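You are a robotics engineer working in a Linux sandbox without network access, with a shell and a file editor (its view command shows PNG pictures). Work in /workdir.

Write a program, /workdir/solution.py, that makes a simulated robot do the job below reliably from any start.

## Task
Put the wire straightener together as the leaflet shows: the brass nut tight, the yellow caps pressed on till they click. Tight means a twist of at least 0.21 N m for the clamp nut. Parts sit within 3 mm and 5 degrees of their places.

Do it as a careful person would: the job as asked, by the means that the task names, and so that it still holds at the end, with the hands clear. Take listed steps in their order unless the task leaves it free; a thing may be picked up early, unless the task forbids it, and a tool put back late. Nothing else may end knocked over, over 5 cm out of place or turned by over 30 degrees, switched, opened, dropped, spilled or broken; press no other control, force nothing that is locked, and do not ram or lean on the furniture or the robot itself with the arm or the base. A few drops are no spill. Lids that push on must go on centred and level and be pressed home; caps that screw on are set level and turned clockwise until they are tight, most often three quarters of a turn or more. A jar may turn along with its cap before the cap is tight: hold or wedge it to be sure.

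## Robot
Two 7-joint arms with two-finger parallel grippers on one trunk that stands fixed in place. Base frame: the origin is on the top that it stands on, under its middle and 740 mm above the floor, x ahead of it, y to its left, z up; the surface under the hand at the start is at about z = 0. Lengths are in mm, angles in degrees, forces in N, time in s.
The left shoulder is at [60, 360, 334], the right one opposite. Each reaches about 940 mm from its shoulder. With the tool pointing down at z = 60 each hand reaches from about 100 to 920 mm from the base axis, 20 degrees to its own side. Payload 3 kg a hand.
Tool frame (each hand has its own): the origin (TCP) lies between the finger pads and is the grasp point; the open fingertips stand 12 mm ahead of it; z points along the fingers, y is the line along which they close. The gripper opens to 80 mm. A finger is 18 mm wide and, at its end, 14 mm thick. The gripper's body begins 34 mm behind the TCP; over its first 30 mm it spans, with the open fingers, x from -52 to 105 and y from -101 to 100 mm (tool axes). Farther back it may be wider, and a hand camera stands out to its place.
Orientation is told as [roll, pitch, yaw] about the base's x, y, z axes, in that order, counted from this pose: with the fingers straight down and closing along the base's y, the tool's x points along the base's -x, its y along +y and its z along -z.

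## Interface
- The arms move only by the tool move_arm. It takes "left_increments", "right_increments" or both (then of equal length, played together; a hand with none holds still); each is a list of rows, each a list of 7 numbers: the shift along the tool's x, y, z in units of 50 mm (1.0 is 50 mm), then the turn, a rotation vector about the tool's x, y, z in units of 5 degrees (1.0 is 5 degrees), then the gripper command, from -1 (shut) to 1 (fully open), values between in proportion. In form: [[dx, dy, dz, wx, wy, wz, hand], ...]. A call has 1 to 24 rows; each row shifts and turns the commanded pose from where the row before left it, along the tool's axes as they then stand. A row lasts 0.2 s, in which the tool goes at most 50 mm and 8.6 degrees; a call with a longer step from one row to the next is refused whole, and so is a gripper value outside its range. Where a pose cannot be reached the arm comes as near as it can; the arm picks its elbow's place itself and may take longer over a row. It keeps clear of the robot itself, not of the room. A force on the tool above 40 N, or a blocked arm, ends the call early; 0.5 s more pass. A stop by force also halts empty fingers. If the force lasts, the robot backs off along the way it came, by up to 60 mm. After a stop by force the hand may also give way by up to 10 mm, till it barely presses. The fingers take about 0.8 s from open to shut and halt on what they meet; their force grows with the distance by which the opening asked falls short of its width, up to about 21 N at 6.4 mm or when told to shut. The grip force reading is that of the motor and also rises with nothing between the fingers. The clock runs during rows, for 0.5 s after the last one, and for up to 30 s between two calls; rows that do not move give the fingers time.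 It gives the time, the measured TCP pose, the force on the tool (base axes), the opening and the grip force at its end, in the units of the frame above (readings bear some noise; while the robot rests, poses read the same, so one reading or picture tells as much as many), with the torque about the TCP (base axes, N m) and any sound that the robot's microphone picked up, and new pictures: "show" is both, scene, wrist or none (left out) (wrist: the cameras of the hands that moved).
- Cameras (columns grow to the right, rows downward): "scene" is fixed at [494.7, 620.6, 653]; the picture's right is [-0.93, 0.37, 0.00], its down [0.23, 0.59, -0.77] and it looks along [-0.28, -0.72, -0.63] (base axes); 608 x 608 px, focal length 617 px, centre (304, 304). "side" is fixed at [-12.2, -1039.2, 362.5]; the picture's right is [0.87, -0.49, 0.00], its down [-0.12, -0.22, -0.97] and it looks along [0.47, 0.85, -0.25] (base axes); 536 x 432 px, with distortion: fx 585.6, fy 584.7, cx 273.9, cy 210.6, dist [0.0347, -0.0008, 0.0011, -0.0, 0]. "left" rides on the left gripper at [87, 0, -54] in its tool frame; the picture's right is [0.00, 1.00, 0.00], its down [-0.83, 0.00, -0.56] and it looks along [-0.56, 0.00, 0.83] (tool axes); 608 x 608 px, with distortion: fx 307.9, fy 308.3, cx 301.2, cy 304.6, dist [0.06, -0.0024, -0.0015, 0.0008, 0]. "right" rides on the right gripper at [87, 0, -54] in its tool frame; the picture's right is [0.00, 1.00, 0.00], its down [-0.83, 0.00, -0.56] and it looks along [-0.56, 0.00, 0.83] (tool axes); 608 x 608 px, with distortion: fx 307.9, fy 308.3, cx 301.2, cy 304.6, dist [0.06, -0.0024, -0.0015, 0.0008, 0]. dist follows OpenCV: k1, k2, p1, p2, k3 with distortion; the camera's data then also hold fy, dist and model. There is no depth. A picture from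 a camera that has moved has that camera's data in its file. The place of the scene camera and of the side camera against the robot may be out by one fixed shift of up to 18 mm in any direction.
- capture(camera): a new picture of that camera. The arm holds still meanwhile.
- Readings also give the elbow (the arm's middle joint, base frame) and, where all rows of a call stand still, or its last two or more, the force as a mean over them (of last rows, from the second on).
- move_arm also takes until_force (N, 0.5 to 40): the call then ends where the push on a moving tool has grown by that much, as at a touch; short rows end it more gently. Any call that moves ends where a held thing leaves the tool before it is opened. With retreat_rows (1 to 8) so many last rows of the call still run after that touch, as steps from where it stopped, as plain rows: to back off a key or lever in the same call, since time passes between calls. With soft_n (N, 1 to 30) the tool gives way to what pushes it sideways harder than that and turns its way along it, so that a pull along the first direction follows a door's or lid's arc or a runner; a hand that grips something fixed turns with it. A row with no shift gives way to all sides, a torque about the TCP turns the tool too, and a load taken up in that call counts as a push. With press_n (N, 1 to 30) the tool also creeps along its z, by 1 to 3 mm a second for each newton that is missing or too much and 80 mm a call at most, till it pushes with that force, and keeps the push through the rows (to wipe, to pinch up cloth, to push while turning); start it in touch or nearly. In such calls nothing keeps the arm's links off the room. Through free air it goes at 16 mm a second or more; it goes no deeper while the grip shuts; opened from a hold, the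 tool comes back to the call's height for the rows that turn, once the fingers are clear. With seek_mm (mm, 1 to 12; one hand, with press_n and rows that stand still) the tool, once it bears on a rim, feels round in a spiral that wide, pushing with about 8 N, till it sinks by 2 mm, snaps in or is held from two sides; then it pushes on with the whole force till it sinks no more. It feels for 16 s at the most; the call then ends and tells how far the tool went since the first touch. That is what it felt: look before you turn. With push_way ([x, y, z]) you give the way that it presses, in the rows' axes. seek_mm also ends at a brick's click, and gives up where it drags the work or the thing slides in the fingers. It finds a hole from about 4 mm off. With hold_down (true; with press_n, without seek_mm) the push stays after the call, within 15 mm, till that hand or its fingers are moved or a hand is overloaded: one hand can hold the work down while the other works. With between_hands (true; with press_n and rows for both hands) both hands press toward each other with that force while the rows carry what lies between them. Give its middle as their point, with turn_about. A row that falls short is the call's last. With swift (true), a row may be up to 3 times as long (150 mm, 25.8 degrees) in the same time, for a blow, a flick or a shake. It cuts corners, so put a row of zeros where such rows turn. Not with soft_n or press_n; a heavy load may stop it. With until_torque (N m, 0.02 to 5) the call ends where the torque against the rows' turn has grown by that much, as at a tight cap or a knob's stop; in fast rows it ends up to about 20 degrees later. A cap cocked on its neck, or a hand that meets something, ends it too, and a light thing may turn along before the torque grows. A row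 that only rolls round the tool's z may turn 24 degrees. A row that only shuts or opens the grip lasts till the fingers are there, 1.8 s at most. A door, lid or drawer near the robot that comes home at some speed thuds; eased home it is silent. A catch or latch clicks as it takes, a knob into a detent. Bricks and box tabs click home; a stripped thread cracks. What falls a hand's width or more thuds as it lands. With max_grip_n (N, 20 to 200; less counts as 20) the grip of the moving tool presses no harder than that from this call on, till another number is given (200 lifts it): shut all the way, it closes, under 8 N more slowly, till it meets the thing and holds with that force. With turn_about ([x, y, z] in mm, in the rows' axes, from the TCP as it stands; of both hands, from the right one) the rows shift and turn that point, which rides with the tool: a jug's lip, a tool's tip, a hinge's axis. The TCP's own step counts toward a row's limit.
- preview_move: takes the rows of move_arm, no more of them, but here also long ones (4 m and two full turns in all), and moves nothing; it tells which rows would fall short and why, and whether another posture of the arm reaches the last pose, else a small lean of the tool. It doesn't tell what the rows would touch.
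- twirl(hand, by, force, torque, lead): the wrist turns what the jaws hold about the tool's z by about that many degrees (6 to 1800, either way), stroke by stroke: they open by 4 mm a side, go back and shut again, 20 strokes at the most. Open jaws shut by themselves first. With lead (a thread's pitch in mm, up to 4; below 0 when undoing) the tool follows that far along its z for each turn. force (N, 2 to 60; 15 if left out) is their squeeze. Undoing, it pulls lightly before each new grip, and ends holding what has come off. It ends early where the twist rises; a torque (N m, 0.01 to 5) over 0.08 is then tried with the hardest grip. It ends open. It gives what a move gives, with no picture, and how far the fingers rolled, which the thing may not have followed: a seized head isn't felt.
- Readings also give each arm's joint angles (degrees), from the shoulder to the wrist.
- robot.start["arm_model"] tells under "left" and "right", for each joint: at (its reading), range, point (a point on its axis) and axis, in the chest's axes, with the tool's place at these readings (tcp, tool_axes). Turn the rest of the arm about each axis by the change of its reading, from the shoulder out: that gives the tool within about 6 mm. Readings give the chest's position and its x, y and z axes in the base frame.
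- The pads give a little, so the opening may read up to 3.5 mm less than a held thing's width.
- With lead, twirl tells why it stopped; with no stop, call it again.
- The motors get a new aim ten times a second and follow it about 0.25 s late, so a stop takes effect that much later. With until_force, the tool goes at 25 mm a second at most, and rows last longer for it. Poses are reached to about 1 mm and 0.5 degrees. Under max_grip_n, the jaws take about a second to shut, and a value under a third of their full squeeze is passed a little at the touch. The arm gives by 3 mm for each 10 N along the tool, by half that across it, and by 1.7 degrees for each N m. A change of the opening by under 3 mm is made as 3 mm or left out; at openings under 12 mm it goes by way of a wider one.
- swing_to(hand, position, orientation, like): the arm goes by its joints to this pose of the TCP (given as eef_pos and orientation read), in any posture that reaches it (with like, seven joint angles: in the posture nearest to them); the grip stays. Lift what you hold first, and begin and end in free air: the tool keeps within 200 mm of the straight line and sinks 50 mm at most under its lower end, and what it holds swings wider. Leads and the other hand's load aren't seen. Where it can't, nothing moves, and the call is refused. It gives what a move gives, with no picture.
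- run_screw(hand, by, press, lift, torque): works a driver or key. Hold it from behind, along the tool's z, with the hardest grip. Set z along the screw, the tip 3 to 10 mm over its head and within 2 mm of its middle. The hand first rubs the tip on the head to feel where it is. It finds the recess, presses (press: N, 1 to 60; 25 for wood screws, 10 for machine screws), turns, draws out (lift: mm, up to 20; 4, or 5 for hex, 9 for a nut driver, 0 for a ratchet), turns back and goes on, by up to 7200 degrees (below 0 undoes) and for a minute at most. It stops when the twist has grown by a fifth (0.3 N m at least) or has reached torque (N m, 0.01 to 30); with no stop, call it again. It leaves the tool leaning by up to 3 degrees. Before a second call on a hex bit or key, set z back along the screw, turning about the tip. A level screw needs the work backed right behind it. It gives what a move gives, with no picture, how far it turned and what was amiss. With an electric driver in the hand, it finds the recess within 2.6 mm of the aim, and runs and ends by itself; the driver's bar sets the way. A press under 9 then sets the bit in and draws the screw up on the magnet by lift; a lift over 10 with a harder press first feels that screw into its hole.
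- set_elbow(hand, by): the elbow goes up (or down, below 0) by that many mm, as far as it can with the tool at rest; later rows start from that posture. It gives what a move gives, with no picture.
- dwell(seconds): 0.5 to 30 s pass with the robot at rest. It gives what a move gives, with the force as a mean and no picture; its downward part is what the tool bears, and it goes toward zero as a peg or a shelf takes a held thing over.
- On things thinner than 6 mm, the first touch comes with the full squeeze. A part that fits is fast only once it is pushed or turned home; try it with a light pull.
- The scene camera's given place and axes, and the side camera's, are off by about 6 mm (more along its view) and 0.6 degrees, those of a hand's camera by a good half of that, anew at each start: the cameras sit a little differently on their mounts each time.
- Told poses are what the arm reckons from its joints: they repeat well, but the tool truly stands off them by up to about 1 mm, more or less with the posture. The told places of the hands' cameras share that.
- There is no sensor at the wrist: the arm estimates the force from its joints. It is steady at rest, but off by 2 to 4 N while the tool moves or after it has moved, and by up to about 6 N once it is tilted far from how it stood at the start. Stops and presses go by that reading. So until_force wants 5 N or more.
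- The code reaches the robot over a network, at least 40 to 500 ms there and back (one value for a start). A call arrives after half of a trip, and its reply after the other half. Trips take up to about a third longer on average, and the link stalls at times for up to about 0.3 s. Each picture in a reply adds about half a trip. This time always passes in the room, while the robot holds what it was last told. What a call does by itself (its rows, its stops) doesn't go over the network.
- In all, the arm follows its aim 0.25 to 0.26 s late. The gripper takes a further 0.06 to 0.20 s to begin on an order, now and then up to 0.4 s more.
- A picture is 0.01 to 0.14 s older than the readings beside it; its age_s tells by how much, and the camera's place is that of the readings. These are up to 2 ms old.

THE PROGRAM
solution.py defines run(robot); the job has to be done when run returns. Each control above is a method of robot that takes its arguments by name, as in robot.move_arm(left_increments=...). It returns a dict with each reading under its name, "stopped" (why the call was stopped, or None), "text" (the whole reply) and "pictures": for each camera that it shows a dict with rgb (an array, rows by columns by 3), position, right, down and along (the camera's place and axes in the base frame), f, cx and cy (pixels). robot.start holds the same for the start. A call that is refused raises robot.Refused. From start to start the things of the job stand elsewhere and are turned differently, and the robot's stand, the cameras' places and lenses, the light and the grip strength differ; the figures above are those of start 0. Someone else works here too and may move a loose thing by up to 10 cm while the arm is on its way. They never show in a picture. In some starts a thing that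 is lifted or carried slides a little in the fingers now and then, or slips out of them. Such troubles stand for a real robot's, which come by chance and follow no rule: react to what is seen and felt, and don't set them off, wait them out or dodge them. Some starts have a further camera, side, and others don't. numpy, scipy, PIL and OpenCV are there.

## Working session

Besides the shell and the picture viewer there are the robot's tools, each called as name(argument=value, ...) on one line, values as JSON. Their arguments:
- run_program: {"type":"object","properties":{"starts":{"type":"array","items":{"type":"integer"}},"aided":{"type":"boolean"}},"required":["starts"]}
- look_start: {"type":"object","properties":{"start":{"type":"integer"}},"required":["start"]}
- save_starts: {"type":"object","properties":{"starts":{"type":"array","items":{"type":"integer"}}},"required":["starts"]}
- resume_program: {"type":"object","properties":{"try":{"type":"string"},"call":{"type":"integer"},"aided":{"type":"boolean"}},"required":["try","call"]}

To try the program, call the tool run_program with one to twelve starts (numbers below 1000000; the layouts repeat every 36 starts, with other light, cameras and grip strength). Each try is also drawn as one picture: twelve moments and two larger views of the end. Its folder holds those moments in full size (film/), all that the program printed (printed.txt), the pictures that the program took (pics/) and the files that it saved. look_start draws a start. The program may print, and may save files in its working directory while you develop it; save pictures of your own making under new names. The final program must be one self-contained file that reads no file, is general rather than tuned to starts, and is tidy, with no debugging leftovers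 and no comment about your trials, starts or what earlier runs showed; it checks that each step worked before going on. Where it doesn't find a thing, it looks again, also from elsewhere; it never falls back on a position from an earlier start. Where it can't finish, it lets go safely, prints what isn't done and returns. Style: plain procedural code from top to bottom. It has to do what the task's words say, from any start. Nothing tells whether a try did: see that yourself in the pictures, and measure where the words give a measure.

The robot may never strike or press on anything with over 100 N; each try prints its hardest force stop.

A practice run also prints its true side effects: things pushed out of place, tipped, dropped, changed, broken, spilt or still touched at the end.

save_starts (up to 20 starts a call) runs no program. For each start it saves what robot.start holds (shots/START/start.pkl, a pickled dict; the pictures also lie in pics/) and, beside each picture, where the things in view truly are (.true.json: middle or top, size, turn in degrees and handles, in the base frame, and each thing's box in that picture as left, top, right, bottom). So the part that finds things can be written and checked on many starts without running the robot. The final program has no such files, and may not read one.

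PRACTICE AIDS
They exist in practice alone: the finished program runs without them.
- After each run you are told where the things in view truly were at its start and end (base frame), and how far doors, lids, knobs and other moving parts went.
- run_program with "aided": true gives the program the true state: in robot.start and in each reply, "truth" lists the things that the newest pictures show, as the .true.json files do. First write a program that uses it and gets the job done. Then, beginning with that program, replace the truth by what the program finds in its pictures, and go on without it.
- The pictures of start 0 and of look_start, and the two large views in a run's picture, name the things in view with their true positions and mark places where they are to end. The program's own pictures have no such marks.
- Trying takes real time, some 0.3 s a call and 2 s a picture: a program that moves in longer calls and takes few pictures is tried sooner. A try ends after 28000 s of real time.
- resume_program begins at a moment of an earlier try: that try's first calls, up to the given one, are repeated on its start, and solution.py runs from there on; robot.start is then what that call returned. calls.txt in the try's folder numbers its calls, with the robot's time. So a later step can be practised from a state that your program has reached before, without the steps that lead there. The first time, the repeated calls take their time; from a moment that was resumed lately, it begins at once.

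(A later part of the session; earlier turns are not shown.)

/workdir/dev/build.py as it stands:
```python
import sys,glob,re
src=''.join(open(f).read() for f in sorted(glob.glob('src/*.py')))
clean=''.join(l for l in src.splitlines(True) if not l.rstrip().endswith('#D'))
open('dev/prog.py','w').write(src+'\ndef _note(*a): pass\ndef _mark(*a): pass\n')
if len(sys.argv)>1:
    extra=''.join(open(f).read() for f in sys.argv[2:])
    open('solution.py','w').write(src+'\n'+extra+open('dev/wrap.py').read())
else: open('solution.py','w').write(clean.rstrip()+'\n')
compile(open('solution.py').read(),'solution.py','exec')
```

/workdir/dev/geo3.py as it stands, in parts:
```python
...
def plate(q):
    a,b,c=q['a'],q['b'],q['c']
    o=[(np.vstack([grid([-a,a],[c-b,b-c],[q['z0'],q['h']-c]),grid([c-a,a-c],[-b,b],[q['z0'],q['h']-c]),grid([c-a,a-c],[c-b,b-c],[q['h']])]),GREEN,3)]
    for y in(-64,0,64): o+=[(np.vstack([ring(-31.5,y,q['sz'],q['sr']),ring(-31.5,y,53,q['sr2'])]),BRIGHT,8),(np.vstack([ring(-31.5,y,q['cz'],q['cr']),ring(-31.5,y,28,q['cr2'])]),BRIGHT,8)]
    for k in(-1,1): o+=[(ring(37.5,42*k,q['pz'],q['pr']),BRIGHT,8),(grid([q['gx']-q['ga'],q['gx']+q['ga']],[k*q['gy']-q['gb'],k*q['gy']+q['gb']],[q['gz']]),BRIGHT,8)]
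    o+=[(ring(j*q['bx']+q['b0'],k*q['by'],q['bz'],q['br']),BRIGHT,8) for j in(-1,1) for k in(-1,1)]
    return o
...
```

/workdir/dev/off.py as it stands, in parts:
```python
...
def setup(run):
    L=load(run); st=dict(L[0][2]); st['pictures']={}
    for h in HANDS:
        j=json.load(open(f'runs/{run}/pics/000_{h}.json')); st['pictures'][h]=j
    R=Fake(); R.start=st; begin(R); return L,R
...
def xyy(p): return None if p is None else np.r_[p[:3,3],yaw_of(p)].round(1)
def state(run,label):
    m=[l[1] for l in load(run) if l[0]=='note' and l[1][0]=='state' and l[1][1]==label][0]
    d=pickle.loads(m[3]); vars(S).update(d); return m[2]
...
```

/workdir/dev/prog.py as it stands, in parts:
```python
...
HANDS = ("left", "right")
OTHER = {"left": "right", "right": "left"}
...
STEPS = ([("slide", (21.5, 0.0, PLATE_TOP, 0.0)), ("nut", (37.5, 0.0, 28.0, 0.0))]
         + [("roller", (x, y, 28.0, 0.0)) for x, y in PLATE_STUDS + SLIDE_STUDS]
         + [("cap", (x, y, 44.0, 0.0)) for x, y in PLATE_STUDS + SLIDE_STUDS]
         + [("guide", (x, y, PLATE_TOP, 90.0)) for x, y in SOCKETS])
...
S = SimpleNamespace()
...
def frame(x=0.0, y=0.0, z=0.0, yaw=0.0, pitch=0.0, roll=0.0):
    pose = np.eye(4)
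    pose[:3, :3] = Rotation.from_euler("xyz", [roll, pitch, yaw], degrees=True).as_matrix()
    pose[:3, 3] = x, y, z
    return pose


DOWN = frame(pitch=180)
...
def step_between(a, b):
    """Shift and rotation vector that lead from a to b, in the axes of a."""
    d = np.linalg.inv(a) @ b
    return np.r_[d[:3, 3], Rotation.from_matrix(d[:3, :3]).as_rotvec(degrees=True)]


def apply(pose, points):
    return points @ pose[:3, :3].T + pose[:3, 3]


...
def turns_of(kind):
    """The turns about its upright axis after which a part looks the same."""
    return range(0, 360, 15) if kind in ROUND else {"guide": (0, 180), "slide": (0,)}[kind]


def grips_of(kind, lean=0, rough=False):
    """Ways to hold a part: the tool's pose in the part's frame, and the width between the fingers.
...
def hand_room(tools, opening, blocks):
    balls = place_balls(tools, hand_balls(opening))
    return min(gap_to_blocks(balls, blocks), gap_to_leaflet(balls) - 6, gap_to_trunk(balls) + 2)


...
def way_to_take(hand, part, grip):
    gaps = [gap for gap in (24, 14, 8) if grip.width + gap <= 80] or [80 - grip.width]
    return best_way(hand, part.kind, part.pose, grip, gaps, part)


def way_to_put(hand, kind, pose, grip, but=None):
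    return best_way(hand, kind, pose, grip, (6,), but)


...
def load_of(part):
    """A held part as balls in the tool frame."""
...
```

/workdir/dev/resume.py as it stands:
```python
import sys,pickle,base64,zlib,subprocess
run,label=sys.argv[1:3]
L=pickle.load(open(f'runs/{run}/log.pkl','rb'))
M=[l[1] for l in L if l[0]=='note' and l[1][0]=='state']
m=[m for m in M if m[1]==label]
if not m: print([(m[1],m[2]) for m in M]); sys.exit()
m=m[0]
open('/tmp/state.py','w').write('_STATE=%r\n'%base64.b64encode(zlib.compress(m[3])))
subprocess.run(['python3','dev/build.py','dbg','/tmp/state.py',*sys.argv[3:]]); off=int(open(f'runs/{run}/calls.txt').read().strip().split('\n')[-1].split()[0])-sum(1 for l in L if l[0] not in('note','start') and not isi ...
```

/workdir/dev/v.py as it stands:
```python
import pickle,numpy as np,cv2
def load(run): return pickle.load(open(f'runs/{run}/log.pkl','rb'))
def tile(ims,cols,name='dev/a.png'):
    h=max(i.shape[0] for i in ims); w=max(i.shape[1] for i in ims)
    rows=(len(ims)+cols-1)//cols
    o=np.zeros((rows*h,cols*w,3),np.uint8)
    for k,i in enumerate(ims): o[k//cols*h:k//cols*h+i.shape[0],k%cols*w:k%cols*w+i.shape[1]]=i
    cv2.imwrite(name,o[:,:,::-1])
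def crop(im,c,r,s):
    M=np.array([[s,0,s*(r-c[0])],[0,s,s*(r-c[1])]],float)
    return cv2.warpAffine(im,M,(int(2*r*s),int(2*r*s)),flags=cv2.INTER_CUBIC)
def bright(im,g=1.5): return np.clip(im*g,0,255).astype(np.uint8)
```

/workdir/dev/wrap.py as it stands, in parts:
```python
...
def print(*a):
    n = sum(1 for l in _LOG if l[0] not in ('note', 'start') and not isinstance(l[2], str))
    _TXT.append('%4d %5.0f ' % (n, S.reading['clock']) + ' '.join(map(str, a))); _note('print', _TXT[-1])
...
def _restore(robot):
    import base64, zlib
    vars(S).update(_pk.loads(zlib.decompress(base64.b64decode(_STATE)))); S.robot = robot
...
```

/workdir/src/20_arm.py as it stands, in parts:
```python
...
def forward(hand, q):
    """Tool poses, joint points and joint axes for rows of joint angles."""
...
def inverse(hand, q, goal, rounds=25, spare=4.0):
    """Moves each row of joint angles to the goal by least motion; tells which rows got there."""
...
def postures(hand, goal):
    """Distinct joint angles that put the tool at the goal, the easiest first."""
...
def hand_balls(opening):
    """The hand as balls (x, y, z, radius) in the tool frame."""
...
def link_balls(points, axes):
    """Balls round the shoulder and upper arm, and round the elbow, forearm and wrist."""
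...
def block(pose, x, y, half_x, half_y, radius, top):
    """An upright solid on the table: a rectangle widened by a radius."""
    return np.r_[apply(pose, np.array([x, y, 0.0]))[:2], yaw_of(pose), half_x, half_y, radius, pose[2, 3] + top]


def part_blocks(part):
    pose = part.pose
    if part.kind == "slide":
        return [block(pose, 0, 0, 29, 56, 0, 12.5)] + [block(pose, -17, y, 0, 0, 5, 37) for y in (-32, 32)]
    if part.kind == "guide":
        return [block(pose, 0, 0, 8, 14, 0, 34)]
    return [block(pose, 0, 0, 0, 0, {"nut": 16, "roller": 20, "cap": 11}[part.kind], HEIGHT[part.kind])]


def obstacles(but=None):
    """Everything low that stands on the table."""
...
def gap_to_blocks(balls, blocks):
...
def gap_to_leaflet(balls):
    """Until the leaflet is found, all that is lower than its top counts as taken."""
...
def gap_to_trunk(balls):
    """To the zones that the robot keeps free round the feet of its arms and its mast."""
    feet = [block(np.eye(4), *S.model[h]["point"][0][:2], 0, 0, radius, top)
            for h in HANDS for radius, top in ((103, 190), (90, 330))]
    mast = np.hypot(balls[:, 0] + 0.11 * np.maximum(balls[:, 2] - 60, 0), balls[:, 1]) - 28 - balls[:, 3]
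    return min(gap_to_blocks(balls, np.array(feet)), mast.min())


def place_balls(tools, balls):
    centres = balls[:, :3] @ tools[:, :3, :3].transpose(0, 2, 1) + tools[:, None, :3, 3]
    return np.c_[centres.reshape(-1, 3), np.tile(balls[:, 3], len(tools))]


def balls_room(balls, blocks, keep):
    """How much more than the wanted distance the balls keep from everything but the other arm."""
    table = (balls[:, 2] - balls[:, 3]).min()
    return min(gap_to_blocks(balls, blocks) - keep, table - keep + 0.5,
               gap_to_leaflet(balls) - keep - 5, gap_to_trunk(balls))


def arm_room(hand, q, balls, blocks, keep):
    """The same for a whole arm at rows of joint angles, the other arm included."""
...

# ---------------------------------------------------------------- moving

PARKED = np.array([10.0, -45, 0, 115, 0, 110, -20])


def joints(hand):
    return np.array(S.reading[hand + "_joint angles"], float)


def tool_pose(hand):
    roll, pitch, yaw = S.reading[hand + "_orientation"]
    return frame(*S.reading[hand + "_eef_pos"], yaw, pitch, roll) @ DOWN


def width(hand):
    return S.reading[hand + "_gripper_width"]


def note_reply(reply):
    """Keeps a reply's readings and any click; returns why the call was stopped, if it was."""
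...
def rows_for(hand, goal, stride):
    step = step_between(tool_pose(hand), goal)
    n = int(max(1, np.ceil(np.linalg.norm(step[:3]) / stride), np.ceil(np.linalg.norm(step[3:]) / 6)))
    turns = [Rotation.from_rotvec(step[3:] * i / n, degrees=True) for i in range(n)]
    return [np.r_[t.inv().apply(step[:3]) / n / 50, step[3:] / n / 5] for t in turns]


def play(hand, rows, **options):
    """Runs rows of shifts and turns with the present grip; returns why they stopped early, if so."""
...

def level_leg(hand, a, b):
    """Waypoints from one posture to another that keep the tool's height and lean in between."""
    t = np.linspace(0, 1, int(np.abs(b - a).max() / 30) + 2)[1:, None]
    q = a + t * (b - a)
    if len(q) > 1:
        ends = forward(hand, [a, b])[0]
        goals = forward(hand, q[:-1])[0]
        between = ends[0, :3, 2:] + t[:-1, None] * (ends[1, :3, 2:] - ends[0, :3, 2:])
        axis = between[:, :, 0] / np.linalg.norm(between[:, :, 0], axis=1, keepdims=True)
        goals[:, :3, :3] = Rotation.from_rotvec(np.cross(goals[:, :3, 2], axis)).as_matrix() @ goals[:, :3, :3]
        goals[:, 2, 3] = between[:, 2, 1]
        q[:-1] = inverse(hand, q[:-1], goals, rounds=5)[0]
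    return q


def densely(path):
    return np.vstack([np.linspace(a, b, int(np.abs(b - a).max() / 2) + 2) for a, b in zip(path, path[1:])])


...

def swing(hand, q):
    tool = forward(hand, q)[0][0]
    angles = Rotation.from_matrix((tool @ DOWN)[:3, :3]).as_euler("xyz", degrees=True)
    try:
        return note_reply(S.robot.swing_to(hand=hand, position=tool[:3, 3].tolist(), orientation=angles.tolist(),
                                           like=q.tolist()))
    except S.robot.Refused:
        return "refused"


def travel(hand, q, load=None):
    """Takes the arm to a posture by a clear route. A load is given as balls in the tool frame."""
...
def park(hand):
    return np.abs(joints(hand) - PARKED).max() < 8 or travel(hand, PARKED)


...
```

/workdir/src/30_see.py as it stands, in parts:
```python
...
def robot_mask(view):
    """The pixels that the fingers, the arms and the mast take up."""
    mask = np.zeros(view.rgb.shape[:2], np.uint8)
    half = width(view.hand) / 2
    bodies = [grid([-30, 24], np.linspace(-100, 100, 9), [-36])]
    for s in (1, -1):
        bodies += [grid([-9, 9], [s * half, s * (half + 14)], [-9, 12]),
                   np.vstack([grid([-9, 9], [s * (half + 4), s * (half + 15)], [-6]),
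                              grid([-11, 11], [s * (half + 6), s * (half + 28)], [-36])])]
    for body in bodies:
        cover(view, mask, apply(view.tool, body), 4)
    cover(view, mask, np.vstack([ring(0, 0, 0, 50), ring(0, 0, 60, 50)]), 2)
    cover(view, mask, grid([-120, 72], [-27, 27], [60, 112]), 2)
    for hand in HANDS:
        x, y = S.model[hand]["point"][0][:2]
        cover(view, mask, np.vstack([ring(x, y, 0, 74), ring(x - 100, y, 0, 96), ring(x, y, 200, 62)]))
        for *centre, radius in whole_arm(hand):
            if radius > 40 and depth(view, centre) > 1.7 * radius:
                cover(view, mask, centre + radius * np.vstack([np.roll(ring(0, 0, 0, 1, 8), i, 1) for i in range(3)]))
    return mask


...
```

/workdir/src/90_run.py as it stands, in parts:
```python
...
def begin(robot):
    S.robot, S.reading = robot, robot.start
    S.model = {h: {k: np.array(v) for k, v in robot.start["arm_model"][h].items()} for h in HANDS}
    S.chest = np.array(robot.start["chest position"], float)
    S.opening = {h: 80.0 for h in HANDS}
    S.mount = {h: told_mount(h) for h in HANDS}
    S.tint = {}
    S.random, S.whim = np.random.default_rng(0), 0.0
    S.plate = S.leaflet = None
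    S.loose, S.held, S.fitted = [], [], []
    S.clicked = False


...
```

```bash
cd /workdir && export OMP_NUM_THREADS=1 && cat > dev/t7.py <<'E'
import sys; sys.path.insert(0,'dev')
from off import *
for run in sys.argv[1:]:
    L,R=setup(run); print('==',run); seen=set()
    if run==sys.argv[1]: print(S.model['left']['range'].T, S.model['right']['range'].T)
    prev=None
    for name,kw,r in L[1:]:
        if name=='swing_to':
            h=kw['hand']; q=np.array(kw['like'])
            if isinstance(r,str):
                key=tuple(q.round(-1))
                if key in seen: continue
                seen.add(key)
                print('REF',h,'from',joints(h).round(),xyy(tool_pose(h)).round(),'\n        to  ',q.round(),np.round(kw['position']),np.round(kw['orientation']),'other',joints(OTHER[h]).round())
                print('       prev:',prev)
            else:
                prev=(q.round(),np.round(np.array(r[h+'_joint angles'])-q))
        if isinstance(r,dict) and 'left_eef_pos' in r: S.reading=r
E
python3 dev/t7.py 021_start1 021_start2 021_start6 021_start0 021_start3 021_start5
```

```text
== 021_start1
[[-164.  -99. -164.    6. -164.  -33. -209.]
 [ 164.   99.  164.  174.  164.  179.  119.]] [[-164.  -99. -164.    6. -164.  -33. -209.]
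 [ 164.   99.  164.  174.  164.  179.  119.]]
REF left from [68. 51.  2. 76. -2. 54. 25.] [ 327. -333.  104.  -45.] 
        to   [76. 64. -0. 50.  0. 66. 15.] [ 258. -408.  109.] [  0.   0. -60.] other [ 10. -45.   0. 115.   0. 110. -20.]
       prev: (array([69., 50.,  0., 76., -0., 54., 24.]), array([-1.,  0.,  2., -0., -2.,  0.,  1.]))
REF left from [68. 51.  2. 76. -2. 54. 25.] [ 327. -333.  104.  -45.] 
        to   [76. 64. -0. 50.  0. 66. 30.] [ 258. -408.  109.] [  0.   0. -45.] other [ 10. -45.   0. 115.   0. 110. -20.]
       prev: (array([69., 50.,  0., 76., -0., 54., 24.]), array([-1.,  0.,  2., -0., -2.,  0.,  1.]))
REF left from [ 72.  60.   2.  59.  -2.  62. -31.] [ 285. -386.  107. -105.] 
        to   [ 76.  64.  -0.  50.   0.  66. -60.] [ 258. -408.  109.] [  -0.    0. -135.] other [ 10. -45.   0. 115.   0. 110. -20.]
       prev: (array([ 73.,  60.,   1.,  58.,  -1.,  62., -31.]), array([-1., -0.,  2.,  0., -2., -0.,  0.]))
REF left from [ 74.  61.  -1.  56.   1.  63. -11.] [ 277. -394.  107.  -85.] 
        to   [74. 63.  1. 53. -1. 65. 10.] [ 268. -401.  108.] [  0.   0. -65.] other [ 10. -45.   0. 115.   0. 110. -20.]
       prev: (array([ 73.,  61.,   1.,  56.,  -1.,  63., -10.]), array([ 1., -0., -2.,  0.,  2., -0., -1.]))
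REF left from [74. 62.  0. 50. -0. 68. 48.] [ 281. -402.  136.  -26.] 
        to   [74. 62. -0. 49.  0. 68. 68.] [ 275. -404.  135.] [-0.  0. -7.] other [ 10. -45.   0. 115.   0. 110. -20.]
       prev: (array([74., 62., -1., 49.,  1., 68., 48.]), array([-0., -0.,  1.,  0., -1., -0.,  0.]))
REF left from [74. 62.  0. 50. -0. 68. 48.] [ 281. -402.  136.  -26.] 
        to   [75. 63. -0. 50. -0. 67. 77.] [ 270. -405.  122.] [-0. -0.  2.] other [ 10. -45.   0. 115.   0. 110. -20.]
       prev: (array([74., 62., -1., 49.,  1., 68., 48.]), array([-0., -0.,  1.,  0., -1., -0.,  0.]))
REF left from [74. 62.  0. 50. -0. 68. 48.] [ 281. -402.  136.  -26.] 
        to   [74. 63. -0. 50. -0. 68. 20.] [ 278. -403.  131.] [  0.  -0. -54.] other [ 10. -45.   0. 115.   0. 110. -20.]
       prev: (array([74., 62., -1., 49.,  1., 68., 48.]), array([-0., -0.,  1.,  0., -1., -0.,  0.]))
REF left from [74. 62.  0. 50. -0. 68. 48.] [ 281. -402.  136.  -26.] 
        to   [75. 63. -0. 50. -0. 67. 32.] [ 270. -405.  122.] [  0.  -0. -43.] other [ 10. -45.   0. 115.   0. 110. -20.]
       prev: (array([74., 62., -1., 49.,  1., 68., 48.]), array([-0., -0.,  1.,  0., -1., -0.,  0.]))
== 021_start2
REF right from [  54.   21.  -61.  145. -142.  -30.   92.] [ 362. -343.  107.   49.] 
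        to   [ 74.  -1. -60. 162.  -3.  14. -24.] [ 428. -261.  112.] [-1. -4. 40.] other [ 10. -45.  -0. 115.   0. 110. -20.]
       prev: (array([  51.,   20.,  -57.,  145., -145.,  -29.,   94.]), array([ 3.,  1., -3.,  0.,  2., -1., -2.]))
REF right from [  54.   27.  -45.  133. -138.  -30.  113.] [ 424. -234.   94.   42.] 
        to   [  8.  12.  20. 143. -11.  25.   6.] [ 471. -132.  107.] [-0. -1. 31.] other [ 10. -45.   0. 115.   0. 110. -20.]
       prev: (array([  53.,   26.,  -43.,  132., -140.,  -29.,  115.]), array([ 2.,  1., -2.,  0.,  2., -1., -2.]))
REF right from [  68.   32.  -49.  129. -120.  -30.  114.] [ 440. -129.   90.   38.] 
        to   [ 11.  15.  26. 137. -17.  26.  22.] [462. -40. 124.] [-0. -4. 28.] other [ 10. -45.   0. 115.   0. 110. -20.]
       prev: (array([  67.,   31.,  -48.,  129., -121.,  -29.,  115.]), array([ 1.,  0., -1.,  0.,  1., -0., -1.]))
REF right from [  72.   26.  -54.  133. -125.  -29.  114.] [ 420. -136.  118.   41.] 
        to   [ 25.   8.   1. 128.   9.  32. -18.] [577. -98. 229.] [  3. -13.  37.] other [ 10. -45.   0. 115.   0. 110. -20.]
       prev: (array([  72.,   25.,  -53.,  133., -126.,  -29.,  115.]), array([ 1.,  0., -1.,  0.,  1., -0., -1.]))
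== 021_start6
REF left from [  41.   -2.  -22.  150. -154.  -29. -153.] [300. 196. 167.  32.] 
        to   [ -88.    7.  106.  170.  -89.    4. -205.] [290. 175.  96.] [-12.  -2.  49.] other [ 10. -45.   0. 115.  -0. 110. -20.]
       prev: (array([  31.,   -2.,  -13.,  151., -154.,  -29., -153.]), array([ 9., -0., -9., -0., -0.,  0.,  0.]))
REF left from [  45.    2.  -16.  145. -159.  -29. -129.] [304. 155. 167.  41.] 
        to   [ -75.   14.   98.  165.  -81.    6. -205.] [317. 120. 126.] [-17.   4.  53.] other [ 10. -45.   0. 115.  -0. 110. -20.]
       prev: (array([  30.,    2.,   -1.,  145., -160.,  -29., -128.]), array([ 15.,   0., -15.,   0.,   1.,  -0.,  -1.]))
REF left from [  69.    5.  -30.  141. -161.  -29. -110.] [294. 112. 164.  48.] 
        to   [ -56.    8.   88.  165.  -61.    1. -205.] [302.  82. 120.] [-14.   8.  61.] other [ 10. -45.   0. 115.  -0. 110. -20.]
       prev: (array([  69.,    5.,  -31.,  141., -160.,  -29., -111.]), array([-0., -0.,  1., -0., -1.,  0.,  1.]))
REF left from [ -76.   24.   64.  148.  131.  -30. -115.] [331. 478.  93.  34.] 
        to   [-80.  -8.  84. 167.  28.  16.  -3.] [392. 387.  92.] [-0. -0. 21.] other [ 10. -45.   0. 115.  -0. 110. -20.]
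       prev: (array([ -75.,   24.,   63.,  148.,  133.,  -29., -117.]), array([-1.,  1.,  2.,  0., -1., -1.,  2.]))
REF left from [ -38.   19.   26.  126.  158.  -29. -162.] [454. 498. 134.  13.] 
        to   [-90. -15.  93. 155.  34.  28. -22.] [458. 385. 126.] [-0. -0.  6.] other [ 10. -45.   0. 115.  -0. 110. -20.]
       prev: (array([ -35.,   19.,   21.,  126.,  160.,  -29., -165.]), array([-4.,  1.,  4.,  0., -2., -0.,  3.]))
REF left from [ -42.   24.   26.  118.  154.  -30. -166.] [496. 546. 136.  12.] 
        to   [-16.   8.  -4. 138.  -0.  27. -13.] [551. 534. 165.] [ 2. -6.  6.] other [ 10. -45.   0. 115.  -0. 110. -20.]
       prev: (array([ -37.,   24.,   20.,  117.,  160.,  -29., -172.]), array([-5.,  1.,  7.,  0., -6., -1.,  5.]))
REF left from [ -42.   24.   25.   90.  145.  -31. -193.] [643. 671. 331.  -6.] 
        to   [-20.   9.   8. 115.  -4.  36. -20.] [692. 503. 324.] [ 10. -18. -12.] other [ 10. -45.   0. 115.  -0. 110. -20.]
       prev: (array([ -31.,   23.,    9.,   88.,  160.,  -29., -205.]), array([-12.,   1.,  17.,   2., -15.,  -2.,  12.]))
REF left from [ -45.   23.   36.   71.  144.  -30. -194.] [715. 647. 510.   3.] 
        to   [-17.   7.   6. 110. -22.  27. -25.] [740. 501. 429.] [ 34. -21. -36.] other [ 10. -45.   0. 115.  -0. 110. -20.]
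       prev: (array([ -34.,   21.,   18.,   69.,  160.,  -29., -205.]), array([-11.,   2.,  18.,   2., -16.,  -1.,  11.]))
REF left from [ -45.   28.   52.   56.  143.  -29. -202.] [767. 551. 629.   0.] 
        to   [-47.  -2.  40. 110. -23.  21. -22.] [736. 435. 549.] [ 46. -30. -46.] other [ 10. -45.   0. 115.  -0. 110. -20.]
       prev: (array([ -42.,   27.,   46.,   55.,  149.,  -29., -205.]), array([-3.,  1.,  5.,  1., -6., -0.,  3.]))
== 021_start0
== 021_start3
REF left from [  46.   -2.  -27.  150. -155.  -29. -151.] [299. 196. 168.  32.] 
        to   [ -83.    7.  103.  170.  -88.    5. -205.] [288. 175.  93.] [-11.  -3.  49.] other [ 10. -45.   0. 115.   0. 110. -20.]
       prev: (array([  28.,   -2.,  -10.,  151., -153.,  -29., -153.]), array([ 18.,  -0., -17.,  -0.,  -2.,   0.,   2.]))
REF left from [  50.    2.  -21.  145. -159.  -29. -129.] [304. 157. 167.  41.] 
        to   [ -71.   10.   95.  166.  -80.    2. -205.] [310. 123. 118.] [-16.   3.  52.] other [ 10. -45.   0. 115.   0. 110. -20.]
       prev: (array([  39.,    1.,  -10.,  145., -160.,  -29., -128.]), array([ 11.,   0., -12.,  -0.,   1.,  -0.,  -1.]))
REF left from [  68.    5.  -31.  141. -161.  -29. -111.] [294. 115. 163.  48.] 
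        to   [ -52.    7.   85.  165.  -62.    1. -205.] [299.  86. 115.] [-13.   7.  61.] other [ 10. -45.   0. 115.   0. 110. -20.]
       prev: (array([  70.,    5.,  -33.,  141., -160.,  -29., -112.]), array([-2., -0.,  2., -0., -1.,  0.,  1.]))
== 021_start5
```

```bash
cd /workdir && export OMP_NUM_THREADS=1 && cat > dev/t8.py <<'E'
import sys; sys.path.insert(0,'dev')
from off import *
rows=[]
for run in sys.argv[1:]:
    L,R=setup(run)
    for name,kw,r in L[1:]:
        if name=='swing_to':
            h=kw['hand']; q=np.array(kw['like']); P=densely([joints(h),q]); T=forward(h,P)[0]; p=T[:,:3,3]
            sink=min(p[0,2],p[-1,2])-p[:,2].min(); d=p[-1]-p[0]; t=np.clip((p-p[0])@d/max(d@d,1e-6),0,1)
            stray=np.linalg.norm(p-p[0]-t[:,None]*d,axis=1).max(); lean=np.degrees(np.arccos(-T[:,2,2])).max()
            rows.append((isinstance(r,str),np.abs(q-joints(h)).max(),sink,stray,lean,q[3],0 if isinstance(r,str) else r['clock']-S.reading['clock']))
        if isinstance(r,dict) and 'left_eef_pos' in r: S.reading=r
A=np.array(rows,float); print(np.unique(A[A[:,0]==1].round(),axis=0)); B=A[A[:,0]==0]; print(len(B),B.max(0),B.min(0)); print(B[np.argsort(-B[:,1])[:8]].round()); print(np.median(B,0))
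L,R=setup('021_start0'); state('021_start0','step5')
kind,seat=STEPS[5]; seat=frame(*seat); print([(p.kind,xyy(p.pose)) for p in S.fitted],[(p.kind,xyy(p.pose)) for p in S.loose],xyy(S.plate),xyy(S.leaflet))
for h in HANDS:
    g=grips_of(kind)[0]; print(h,way_to_put(h,kind,S.plate@seat,g) is not None,[way_to_take(h,p,g) is not None for p in S.loose if p.kind==kind])
    print([round(hand_room(np.array([S.plate@seat@frame(yaw=t)@g.pose]),46,obstacles()),1) for t in turns_of(kind)])
E
python3 dev/t8.py 021_start1 021_start2 021_start6 021_start0 021_start3 021_start5
```

```text
[[  1.  16.   0.   0.   0.  50.   0.]
 [  1.  18.   0.   0.  nan  50.   0.]
 [  1.  18.   0.   0.  nan  50.   0.]
 [  1.  18.   0.   0.  nan  50.   0.]
 [  1.  20.   0.   0.  nan  49.   0.]
 [  1.  21.   0.   0.   0.  53.   0.]
 [  1.  21.   0.   0.  nan  53.   0.]
 [  1.  26.   0.   6.  nan  50.   0.]
 [  1.  26.   0.   6.  nan  50.   0.]
 [  1.  26.   0.   6.  nan  50.   0.]
 [  1.  26.   0.   6.  nan  50.   0.]
 [  1.  26.   0.   6.  nan  50.   0.]
 [  1.  26.   0.   6.  nan  50.   0.]
 [  1.  28.   0.   0.   0.  50.   0.]
 [  1.  29.   0.   0.   0.  50.   0.]
 [  1.  29.   0.   1.  nan  50.   0.]
 [  1.  29.   0.   1.  nan  50.   0.]
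 [  1.  29.   0.   1.  nan  50.   0.]
 [  1. 103.  10.  53.  25. 137.   0.]
 [  1. 112.   0.  95.  21. 167.   0.]
 [  1. 120.   9.  32.  20. 165.   0.]
 [  1. 121.   0.  29.  20. 166.   0.]
 [  1. 121.   0.  52.  23. 165.   0.]
 [  1. 124.   0.  52.  23. 165.   0.]
 [  1. 127.   8.  54.  24. 143.   0.]
 [  1. 129.   0.  21.  17. 170.   0.]
 [  1. 130.   0.  21.  16. 170.   0.]
 [  1. 134.   0.  59.  35. 128.   0.]
 [  1. 135.   0.  59.  34. 130.   0.]
 [  1. 140.   0. 148.  38. 155.   0.]
 [  1. 140.   1.  65.  24. 162.   0.]
 [  1. 155.   0. 110.  37. 138.   0.]
 [  1. 169.   0. 118.  79. 110.   0.]
 [  1. 172.   0. 137.  63. 115.   0.]
 [  1. 180.   0. 109.  92. 110.   0.]]
638 [  0.   152.36  81.21 102.64    nan 170.    31.8 ] [ 0.    1.01  0.    0.     nan 49.3   1.1 ]
[[  0. 152.  81. 103.  22. 160.   5.]
 [  0. 152.  79. 101.  22. 160.   5.]
 [  0. 139.   9.  99.  19. 143.   4.]
 [  0. 125.   2.  53.  nan 159.   4.]
 [  0.  92.   0. 102.  37. 143.   3.]
 [  0.  90.   0. 102.  37. 143.   3.]
 [  0.  79.  41.  54.  14. 168.   3.]
 [  0.  79.  40.  54.  14. 168.   3.]]
[  0.    26.31   0.     2.22    nan 132.06   1.7 ]
[('slide', array([ 343.9, -100. ,   16.3,   -0.1])), ('nut', array([ 359.9, -100.1,   28.3,   -0.1])), ('roller', array([ 290.8, -163.9,   28.3,   -0.1])), ('roller', array([290.9, -99.9,  28.4,  -0.1])), ('roller', array([291.1, -35.9,  28.4,  -0.1]))] [('cap', array([ 402. , -352.6,    0. ,   -0.1])), ('cap', array([ 335.4, -402.5,    0. ,    0.1])), ('cap', array([ 253.8, -290.4,    0. ,   -0.1])), ('cap', array([ 219.1, -190.4,    0. ,   -0.1])), ('cap', array([ 253.9, -469.1,    0. ,    0.1])), ('roller', array([192.8,  82.6,   0. ,  -0.1])), ('guide', array([473. ,  61.1,   0. , 108.2])), ('guide', array([416.2, 128.7,   0. , 123.6])), ('roller',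 array([ 99.7, 224.9,   0. ,  -0.1]))] [ 322.4 -100.     0.4   -0.1] [ 520.6 -136.3    0.    -1.2]
left False [True, False]
[np.float64(1.5), np.float64(-1.6), np.float64(-3.0), np.float64(-3.0), np.float64(-3.0), np.float64(-3.0), np.float64(-2.9), np.float64(-4.3), np.float64(-7.0), np.float64(-7.0), np.float64(-7.0), np.float64(-3.3), np.float64(1.5), np.float64(-1.6), np.float64(-3.0), np.float64(-3.0), np.float64(-3.0), np.float64(-3.0), np.float64(-2.9), np.float64(-4.3), np.float64(-7.0), np.float64(-7.0), np.float64(-7.0), np.float64(-3.3)]
right False [True, False]
[np.float64(1.5), np.float64(-1.6), np.float64(-3.0), np.float64(-3.0), np.float64(-3.0), np.float64(-3.0), np.float64(-2.9), np.float64(-4.3), np.float64(-7.0), np.float64(-7.0), np.float64(-7.0), np.float64(-3.3), np.float64(1.5), np.float64(-1.6), np.float64(-3.0), np.float64(-3.0), np.float64(-3.0), np.float64(-3.0), np.float64(-2.9), np.float64(-4.3), np.float64(-7.0), np.float64(-7.0), np.float64(-7.0), np.float64(-3.3)]/workdir/dev/t8.py:10: RuntimeWarning: invalid value encountered in arccos
  stray=np.linalg.norm(p-p[0]-t[:,None]*d,axis=1).max(); lean=np.degrees(np.arccos(-T[:,2,2])).max()
```

```bash
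cd /workdir && export OMP_NUM_THREADS=1 && cat > dev/t9.py <<'E'
import sys; sys.path.insert(0,'dev')
from off import *
L,R=setup('021_start2')
for j2 in (0,10,15,20,30):
  for j4 in (150,160,165,170):
    Q=np.array([[0,j2,0,j4,j5,0,0] for j5 in (0,90,160)]); T=forward('left',Q)[0]
    print(j2,j4,[(t[:3,3]-[60,360,0]).round().tolist() for t in T],np.degrees(np.arccos(np.clip(-T[0,2,2],-1,1))).round())
for run in ('021_start2','021_start6'):
    L,R=setup(run)
    for name,kw,r in L[1:]:
        if name=='swing_to' and not isinstance(r,str):
            h=kw['hand']; q=np.array(kw['like'])
            if np.abs(q-joints(h)).max()>60: print(run,h,round(r['clock']),joints(h).round(),q.round(),width(h), r['text'][:0])
        if isinstance(r,dict) and 'left_eef_pos' in r: S.reading=r
E
python3 dev/t9.py
```

```text
0 150 [[526.0, -0.0, 224.0], [449.0, 88.0, 180.0], [378.0, 30.0, 138.0]] 30.0
0 160 [[445.0, -0.0, 153.0], [362.0, 88.0, 123.0], [284.0, 30.0, 95.0]] 20.0
0 165 [[400.0, -0.0, 123.0], [315.0, 88.0, 101.0], [235.0, 30.0, 79.0]] 15.0
0 170 [[353.0, -0.0, 98.0], [266.0, 88.0, 82.0], [185.0, 30.0, 68.0]] 10.0
10 150 [[498.0, -0.0, 134.0], [416.0, 88.0, 104.0], [338.0, 30.0, 76.0]] 20.0
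10 160 [[407.0, -0.0, 79.0], [320.0, 88.0, 63.0], [238.0, 30.0, 49.0]] 10.0
10 165 [[357.0, -0.0, 57.0], [270.0, 88.0, 49.0], [187.0, 30.0, 42.0]] 5.0
10 170 [[307.0, -0.0, 40.0], [219.0, 88.0, 40.0], [136.0, 30.0, 40.0]] 0.0
15 150 [[479.0, -0.0, 91.0], [394.0, 88.0, 68.0], [314.0, 30.0, 47.0]] 15.0
15 160 [[383.0, -0.0, 44.0], [295.0, 88.0, 36.0], [213.0, 30.0, 29.0]] 5.0
15 165 [[332.0, -0.0, 27.0], [244.0, 88.0, 27.0], [161.0, 30.0, 27.0]] 0.0
15 170 [[280.0, -0.0, 14.0], [192.0, 88.0, 22.0], [110.0, 30.0, 29.0]] 5.0
20 150 [[456.0, -0.0, 50.0], [369.0, 88.0, 35.0], [288.0, 30.0, 21.0]] 10.0
20 160 [[356.0, -0.0, 12.0], [268.0, 88.0, 12.0], [185.0, 30.0, 12.0]] 0.0
20 165 [[304.0, -0.0, -1.0], [216.0, 88.0, 7.0], [134.0, 30.0, 14.0]] 5.0
20 170 [[251.0, -0.0, -9.0], [164.0, 88.0, 7.0], [83.0, 30.0, 21.0]] 10.0
30 150 [[400.0, -0.0, -24.0], [312.0, 88.0, -24.0], [229.0, 30.0, -24.0]] 0.0
30 160 [[295.0, -0.0, -45.0], [208.0, 88.0, -30.0], [127.0, 30.0, -15.0]] 10.0
30 165 [[241.0, -0.0, -48.0], [156.0, 88.0, -26.0], [76.0, 30.0, -4.0]] 15.0
30 170 [[188.0, -0.0, -47.0], [105.0, 88.0, -17.0], [27.0, 30.0, 11.0]] 20.0
021_start2 right 42 [   7.  -14.   63.  156.   36.   28. -156.] [ -36.   21.   94.  149.  -35.   34. -153.] 80.1 
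021_start2 left 97 [   6.  -21.   76.  169.   53.   25. -155.] [ -72.   15.  133.  168.  -26.   25. -135.] 80.1 
021_start2 right 141 [ 48. -28. -60. 157. -35.  42. -33.] [  55.    7.  -78.  159. -160.  -20.   82.] 80.1 
021_start6 left 105 [ 109.  -29.  -79.  162.  -44.   20. -170.] [  54.    7.  -27.  143. -134.  -29. -113.] 80.0 
021_start6 left 112 [  94.  -10.  -80.  158. -139.  -22. -205.] [  15.    1.   -2.  152. -133.  -29. -200.] 80.0 
021_start6 left 128 [  87.   10.  -36.  132. -161.  -29.  -77.] [ -66.   28.  112.  160.  -47.   33. -205.] 80.0 
021_start6 left 523 [-21.   2.  -4. 162.   0.  16.   8.] [ -79.   23.   54.  143.  140.  -29. -130.] 64.1 
```

```bash
cd /workdir && export OMP_NUM_THREADS=1 && python3 - <<'E'
import re
s=open('src/20_arm.py').read()
a=s.index('def level_leg'); b=s.index('def swing(')
s=s[:a]+'''def subdivided(path, stride):
    """The postures after the first along a path, no farther apart than the stride."""
    legs = [np.linspace(a, b, int(np.abs(b - a).max() / stride) + 2)[1:] for a, b in zip(path, path[1:])]
    return np.vstack(legs)


def stopover(hand, q, spread):
    """A posture near q, higher and shifted at random."""
    shift = frame(*S.random.normal(0, 110 * spread, 2), 25 + 200 * spread * S.random.random())
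    goal = shift @ forward(hand, q)[0][0]
    return inverse(hand, q + S.random.normal(0, 14 * spread, 7), goal, rounds=4, spare=10)[0][0]


def shunned(hand, q):
    """Whether one of these postures is near one that the arm could not get to."""
    return any(h == hand and (np.abs(np.atleast_2d(q) - failed).max(1) < 10).any() for h, failed in S.shunned)


def find_route(hand, start, end, balls, tries=250):
    """Clear waypoints between two postures: direct if possible, else by stopovers."""
    blocks = obstacles()
    slack = min(0, arm_room(hand, np.array([start, end]), balls, blocks, 8) - 0.5)
    for attempt in range(tries):
        shares = [[], [0.5], [0.0, 1.0]][attempt] if attempt < 3 else np.sort(S.random.random(attempt % 2 + 1))
        stops = [stopover(hand, start + share * (end - start), min(1, attempt / 40)) for share in shares]
        corners = [start, *stops, end]
        route = subdivided(corners, 30)
        if not shunned(hand, route[:-1]) and all(arm_room(hand, path, balls, blocks, 8) >= slack
                                                 for path in (route, subdivided(corners, 2))):
            return route
    return None


'''+s[b:]
s=s.replace('''    except S.robot.Refused:
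        return "refused"''','''    except S.robot.Refused:
        S.shunned.append((hand, q))
        return "refused"''')
open('src/20_arm.py','w').write(s)
s=open('src/90_run.py').read()
s=s.replace("    S.clicked = False\n","    S.clicked, S.shunned = False, []\n")
open('src/90_run.py','w').write(s)
E
cat > /tmp/x.py <<'E'
def run(robot):
    _restore(robot); S.shunned=[]
    hand=[h for h in HANDS if np.abs(joints(h)-PARKED).max()>8][0]; part=S.held[0]
    kind,seat=STEPS[len(S.fitted)]
    put=way_to_put(hand,kind,S.plate@frame(*seat),grips_of(kind)[0])
    print(hand,joints(hand),put.q.round())
    balls=np.vstack([hand_balls(width(hand)),load_of(part)])
    route=find_route(hand,joints(hand),put.q,balls)
    for q in route:
        T=forward(hand,q)[0][0]
        print(q.round(),T[:3,3].round(),np.degrees(np.arccos(min(1,-T[2,2]))).round(),swing(hand,q),(joints(hand)-q).round(),width(hand))
    _bi.print('\n'.join(_TXT))
E
python3 dev/resume.py 021_start2 trouble /tmp/x.py
```

```text
call 105
```

resume_program(try="021_start2", call=105)

```text
start 2: the program ran to its end; ended at 163 s after 5 calls; force stops 0; side effects: ws slide is still touched; picture: runs/022_start2/film.png
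truly, at the start (base frame, mm): roller slide middle [276.0, -403.0, 19.0], turned -33.0 degrees; grooved roller middle [301.0, 245.0, 8.0], turned -139.0 degrees; grooved roller middle [259.0, 448.0, 8.0], turned 167.0 degrees; grooved roller middle [457.0, 359.0, 8.0], turned -23.0 degrees; grooved roller middle [449.0, 221.0, 8.0], turned -158.0 degrees; grooved roller middle [213.0, 162.0, 8.0], turned -70.0 degrees; wire guide middle [419.0, 494.0, 17.0], turned 115.0 degrees; wire guide middle [265.0, 386.0, 17.0], turned 105.0 degrees; clamp nut middle [243.0, -151.0, 18.0], turned -87.0 degrees; stud cap middle [160.0, -247.0, 8.0], turned 150.0 degrees; stud cap middle [423.0, -97.0, 8.0], turned -64.0 degrees; stud cap middle [434.0, -179.0, 8.0], turned -74.0 degrees; stud cap middle [264.0, -279.0, 8.0], turned -8.0 degrees; stud cap middle [211.0, -25.0, 8.0], turned -141.0 degrees; leaflet middle [643.0, 128.0, 133.0], turned -90.0 degrees
truly, at the end (base frame, mm): roller slide middle [344.0, 50.0, 97.0], turned -90.0 degrees; grooved roller middle [301.0, 245.0, 8.0], turned -139.0 degrees; grooved roller middle [259.0, 448.0, 8.0], turned 167.0 degrees; grooved roller middle [457.0, 359.0, 8.0], turned -23.0 degrees; grooved roller middle [449.0, 221.0, 8.0], turned -158.0 degrees; grooved roller middle [213.0, 162.0, 8.0], turned -70.0 degrees; wire guide middle [419.0, 494.0, 17.0], turned 115.0 degrees; wire guide middle [265.0, 386.0, 17.0], turned 105.0 degrees; clamp nut middle [243.0, -151.0, 18.0], turned -87.0 degrees; stud cap middle [160.0, -247.0, 8.0], turned 150.0 degrees; stud cap middle [423.0, -97.0, 8.0], turned -64.0 degrees; stud cap middle [434.0, -179.0, 8.0], turned -74.0 degrees; stud cap middle [264.0, -279.0, 8.0],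 turned -8.0 degrees; stud cap middle [211.0, -25.0, 8.0], turned -141.0 degrees; leaflet middle [643.0, 128.0, 133.0], turned -90.0 degrees
   0   155 right [  67.9   31.9  -49.3  129.1 -120.   -29.5  114. ] [ 57.  14.   0. 140.   0.  26.  57.]
   1   157 [ 66.  28. -39. 131. -96. -18. 103.] [456. -42.  93.] 23.0 None [-0. -0.  0.  0. -0.  0.  0.] 74.1
   2   159 [ 63.  25. -30. 133. -72.  -7.  91.] [463.  11. 103.] 27.0 None [ 1.  0. -1.  1.  2. -1. -2.] 74.1
   3   160 [ 61.  21. -20. 135. -48.   4.  80.] [447.  36. 110.] 24.0 None [-0. -0.  0. -0. -1. -0.  1.] 74.1
   4   162 [ 59.  18. -10. 137. -24.  15.  68.] [403.  45. 108.] 14.0 None [ 0. -0. -0.  0. -1. -0.  1.] 74.1
   5   163 [ 57.  14.   0. 140.   0.  26.  57.] [327.  50. 106.] 0.0 None [-1.  0.  1. -0. -0.  0.  0.] 74.1
   5   163 [ 57.  14.   0. 140.   0.  26.  57.] [327.  50. 106.] 0.0 None [-1.  0.  1. -0. -0.  0.  0.] 74.1 real 7 s, cpu 0 s
```

```bash
cd /workdir && export OMP_NUM_THREADS=1 && cat > /tmp/x.py <<'E'
def run(robot):
    _restore(robot); S.shunned=[]
    park('right'); print(tool_pose('right')[:3,3], forward('right',joints('right'))[1][0].round().tolist())
    for x,y in ((327,-333),(285,-386),(270,-400),(258,-408),(240,-390),(220,-390),(200,-390),(350,-360),(350,-370),(350,-380),(350,-390)):
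        goal=frame(x,y,109,-60)@DOWN
        qs=postures('left',goal)
        if not qs: print(x,y,'no ik'); continue
        q=qs[0]; st=step_between(tool_pose('left'),goal)
        pv=robot.preview_move(left_increments=[[*(st[:3]/50).tolist(),*(st[3:]/5).tolist(),1.0]])
        room=arm_room('left',q,hand_balls(80),obstacles(),8)
        S.shunned=[]
        print(x,y,round(np.hypot(x-60,y-360)),q.round(),round(room),travel('left',q) if room>-5 else 'skip',pv['text'][:230].replace('\n',' '))
    _bi.print('\n'.join(_TXT))
E
python3 dev/resume.py 021_start1 step1 /tmp/x.py
```

```text
call 109
```

resume_program(try="021_start1", call=109)

```text
start 1: the program ran to its end; ended at 190 s after 28 calls; force stops 0; side effects: none; picture: runs/023_start1/film.png
truly, at the start (base frame, mm): roller slide middle [169.0, -156.0, 19.0], turned 131.0 degrees; grooved roller middle [302.0, 392.0, 8.0], turned -3.0 degrees; grooved roller middle [391.0, 434.0, 8.0], turned -64.0 degrees; grooved roller middle [384.0, 242.0, 8.0], turned 54.0 degrees; grooved roller middle [405.0, 39.0, 8.0], turned -94.0 degrees; grooved roller middle [57.0, 134.0, 8.0], turned 111.0 degrees; wire guide middle [229.0, 346.0, 17.0], turned 168.0 degrees; wire guide middle [211.0, 138.0, 17.0], turned 16.0 degrees; clamp nut middle [260.0, -407.0, 18.0], turned 98.0 degrees; stud cap middle [593.0, -196.0, 8.0], turned 66.0 degrees; stud cap middle [191.0, -21.0, 8.0], turned -164.0 degrees; stud cap middle [446.0, -246.0, 8.0], turned 101.0 degrees; stud cap middle [418.0, -90.0, 8.0], turned 7.0 degrees; stud cap middle [233.0, 60.0, 8.0], turned 158.0 degrees; leaflet middle [573.0, 134.0, 133.0], turned -89.0 degrees
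truly, at the end (base frame, mm): roller slide middle [344.0, 50.0, 35.0], turned -90.0 degrees; grooved roller middle [302.0, 392.0, 8.0], turned -3.0 degrees; grooved roller middle [391.0, 434.0, 8.0], turned -64.0 degrees; grooved roller middle [384.0, 242.0, 8.0], turned 54.0 degrees; grooved roller middle [405.0, 39.0, 8.0], turned -94.0 degrees; grooved roller middle [57.0, 134.0, 8.0], turned 111.0 degrees; wire guide middle [229.0, 346.0, 17.0], turned 168.0 degrees; wire guide middle [211.0, 138.0, 17.0], turned 16.0 degrees; clamp nut middle [260.0, -407.0, 18.0], turned 98.0 degrees; stud cap middle [593.0, -196.0, 8.0], turned 66.0 degrees; stud cap middle [191.0, -21.0, 8.0], turned -164.0 degrees; stud cap middle [446.0, -246.0, 8.0], turned 101.0 degrees; stud cap middle [418.0, -90.0, 8.0], turned 7.0 degrees; stud cap middle [233.0, 60.0, 8.0], turned 158.0 degrees
   0   170 [ 312.3 -315.9  617.1] [[60.0, -360.0, 334.0], [60.0, -360.0, 334.0], [-160.0, -398.0, 558.0], [-102.0, -388.0, 616.0], [226.0, -331.0, 824.0], [226.0, -331.0, 824.0], [313.0, -316.0, 717.0]]
   4   177 327 -333 743 [69. 50.  0. 76.  0. 54.  9.] 81 True every row is in reach
   6   179 285 -386 779 [73. 59. -0. 59.  0. 62. 13.] 53 True every row is in reach
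   7   179    refused swing_to it found no way there; nothing moved
   7   179    refused swing_to it found no way there; nothing moved
   7   179    refused swing_to it found no way there; nothing moved
   7   179 270 -400 788 [75. 62. -0. 53.  0. 65. 15.] 49 False every row is in reach
   8   179    refused swing_to it found no way there; nothing moved
   8   179    refused swing_to it found no way there; nothing moved
   8   179    refused swing_to it found no way there; nothing moved
   8   179 258 -408 793 [76. 64. -0. 50.  0. 66. 16.] 26 False every row is in reach
   9   179    refused swing_to it found no way there; nothing moved
   9   179    refused swing_to it found no way there; nothing moved
   9   179    refused swing_to it found no way there; nothing moved
   9   179 240 -390 771 [77. 57.  0. 63.  0. 60. 17.] 1 False every row is in reach
  10   179 220 -390 767 [78. 56.  0. 65.  0. 59. 18.] -12 skip left hand would fall short: row 1 (row 1: the arm would meet the other arm; short by 11.0 mm and 0.0 degrees; no clear posture reaches the last pose from here; it does with the tool turned by [-15.0, 26.0, 0.0] degrees about the b
  11   179 200 -390 763 [79. 55.  0. 67.  0. 58. 19.] -24 skip left hand would fall short: row 1 (row 1: the arm would meet the other arm; short by 32.0 mm and 0.0 degrees; no clear posture reaches the last pose from here; it does with the tool turned by [-8.0, 13.0, 0.0] degrees about the ba
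  13   185 350 -360 776 [68. 58.  0. 61.  0. 61.  8.] 81 True every row is in reach
  15   187 350 -370 785 [68. 61. -0. 55.  0. 64.  8.] 61 True every row is in reach
  17   188 350 -380 795 [69. 65. -0. 48.  0. 67.  9.] 59 True every row is in reach
  19   190 350 -390 804 [69. 71. -0. 37.  0. 72.  9.] 59 True every row is in reach
  19   190 350 -390 804 [69. 71. -0. 37.  0. 72.  9.] 59 True every row is in reach real 12 s, cpu 1 s
```

```bash
cd /workdir && export OMP_NUM_THREADS=1 && python3 - <<'E'
s=open('src/20_arm.py').read()
a=s.index('def balls_room'); b=s.index('# ---------------------------------------------------------------- moving')
s=s[:a]+'''def gap_to_things(balls, blocks):
    return min(gap_to_blocks(balls, blocks), gap_to_leaflet(balls) - 5, (balls[:, 2] - balls[:, 3]).min())


def arm_gaps(hand, q, balls, blocks, other):
    """How far an arm at rows of joint angles keeps from the things, and from the zones round the rest of the robot."""
    tools, points, axes = forward(hand, q)
    upper, lower = (b.reshape(-1, 4) for b in link_balls(points, axes))
    low = np.vstack([lower, place_balls(tools, balls)])
    mine = np.vstack([upper, lower, place_balls(tools, balls[balls[:, 3] > 7])])
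    theirs = whole_arm(OTHER[hand], other)
    between = cdist(mine[:, :3], theirs[:, :3]) - mine[:, 3:] - theirs[:, 3]
    return np.array([gap_to_things(low, blocks), min(gap_to_trunk(low), between.min() - 20)])


def whole_arm(hand, q):
    tools, points, axes = forward(hand, q)
    balls = hand_balls(80)
    return np.vstack([b[0] for b in link_balls(points, axes)] + [place_balls(tools, balls[balls[:, 3] > 8])])


'''+s[b:]
a=s.index('def find_route')
s=s[:a]+'''def find_route(hand, start, end, balls, tries=250):
    """Clear waypoints between two postures: direct if possible, else by stopovers."""
    blocks, other = obstacles(), joints(OTHER[hand])
    wanted = np.minimum([8, 0], arm_gaps(hand, np.array([start, end]), balls, blocks, other) - 0.5)
    for attempt in range(tries):
        shares = [[], [0.5], [0.0, 1.0]][attempt] if attempt < 3 else np.sort(S.random.random(attempt % 2 + 1))
        stops = [stopover(hand, start + share * (end - start), min(1, attempt / 40)) for share in shares]
        corners = [start, *stops, end]
        route = subdivided(corners, 30)
        if not shunned(hand, route[:-1]) and all((arm_gaps(hand, path, balls, blocks, other) >= wanted).all()
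                                                 for path in (route, subdivided(corners, 1.5))):
            return route
    return None


def swing(hand, q):
    """Goes to a posture nearby: by the joints or, where that is refused, by the tool's poses on the same way."""
    tools = forward(hand, subdivided([joints(hand), q], 1.5))[0]
    angles = Rotation.from_matrix((tools[-1] @ DOWN)[:3, :3]).as_euler("xyz", degrees=True)
    try:
        note_reply(S.robot.swing_to(hand=hand, position=tools[-1, :3, 3].tolist(), orientation=angles.tolist(),
                                    like=q.tolist()))
    except S.robot.Refused:
        play(hand, [step_between(a, b) / ROW_UNITS for a, b in zip([tool_pose(hand), *tools], tools)])
    return not S.reading["stopped"] and np.abs(step_between(tool_pose(hand), tools[-1])).max() < 4


def travel(hand, q):
    """Takes the arm, with what it holds, to a posture by a clear route."""
    balls = np.vstack([hand_balls(width(hand))] + [load_of(part) for part in S.held if part.hand == hand])
    for _ in range(3):
        if np.abs(joints(hand) - q).max() < 1:
            return True
        route = find_route(hand, joints(hand), q, balls)
        failed = q if route is None else next((waypoint for waypoint in route if not swing(hand, waypoint)), None)
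        if failed is None or not all(map(holding, S.held)):
            return failed is None
        print('    way barred', route is None, failed.round()) #D
        S.shunned.append((hand, failed))
        if shunned(hand, q):
            break
    return False


def park(hand):
    return np.abs(joints(hand) - PARKED).max() < 8 or travel(hand, PARKED)


def go_to(hand, goal):
    """Takes the empty hand to a pose in free air, with the other arm out of the way."""
    park(OTHER[hand])
    balls, blocks, other = hand_balls(width(hand)), obstacles(), joints(OTHER[hand])
    return any((arm_gaps(hand, q, balls, blocks, other) >= [10, 0]).all() and travel(hand, q)
               for q in postures(hand, goal)[:3] if abs(q[4]) < 80)
'''
s=s.replace('''PARKED = np.array([10.0, -45, 0, 115, 0, 110, -20])
''','''PARKED = np.array([10.0, -45, 0, 115, 0, 110, -20])
ROW_UNITS = np.array([50, 50, 50, 5, 5, 5])
''')
s=s.replace("np.r_[t.inv().apply(step[:3]) / n / 50, step[3:] / n / 5]","np.r_[t.inv().apply(step[:3]), step[3:]] / n / ROW_UNITS")
s=s.replace("block(pose, 0, 0, 29, 56, 0, 12.5)","block(pose, 0, 0, 29, 56, 0, 12)")
open('src/20_arm.py','w').write(s)
s=open('src/30_see.py').read()
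s=s.replace("in whole_arm(hand):","in whole_arm(hand, joints(hand)):")
open('src/30_see.py','w').write(s)
E
grep -n "balls_room\|arm_room\|load_of\|holding(" src/*.py
```

```text
src/20_arm.py:299:    balls = np.vstack([hand_balls(width(hand))] + [load_of(part) for part in S.held if part.hand == hand])
src/60_plan.py:77:                if balls_room(links, blocks, 10) >= 0:
src/70_handle.py:18:def load_of(part):
src/70_handle.py:27:def holding(hand, part):
src/70_handle.py:54:    return holding(hand, part)
src/70_handle.py:78:    if not travel(hand, way.q, load_of(part)):
src/70_handle.py:85:    if not holding(hand, part):
src/70_handle.py:128:    if holding(hand, part) and height_over(hand, goal) > REST[kind] + 2:
src/70_handle.py:131:    return goal if holding(hand, part) and abs(height_over(hand, goal) - REST[kind]) < 2 else None
src/70_handle.py:183:    if not travel(hand, way.q, load_of(part)):
src/70_handle.py:190:        if goal is not None or not holding(hand, part):
```

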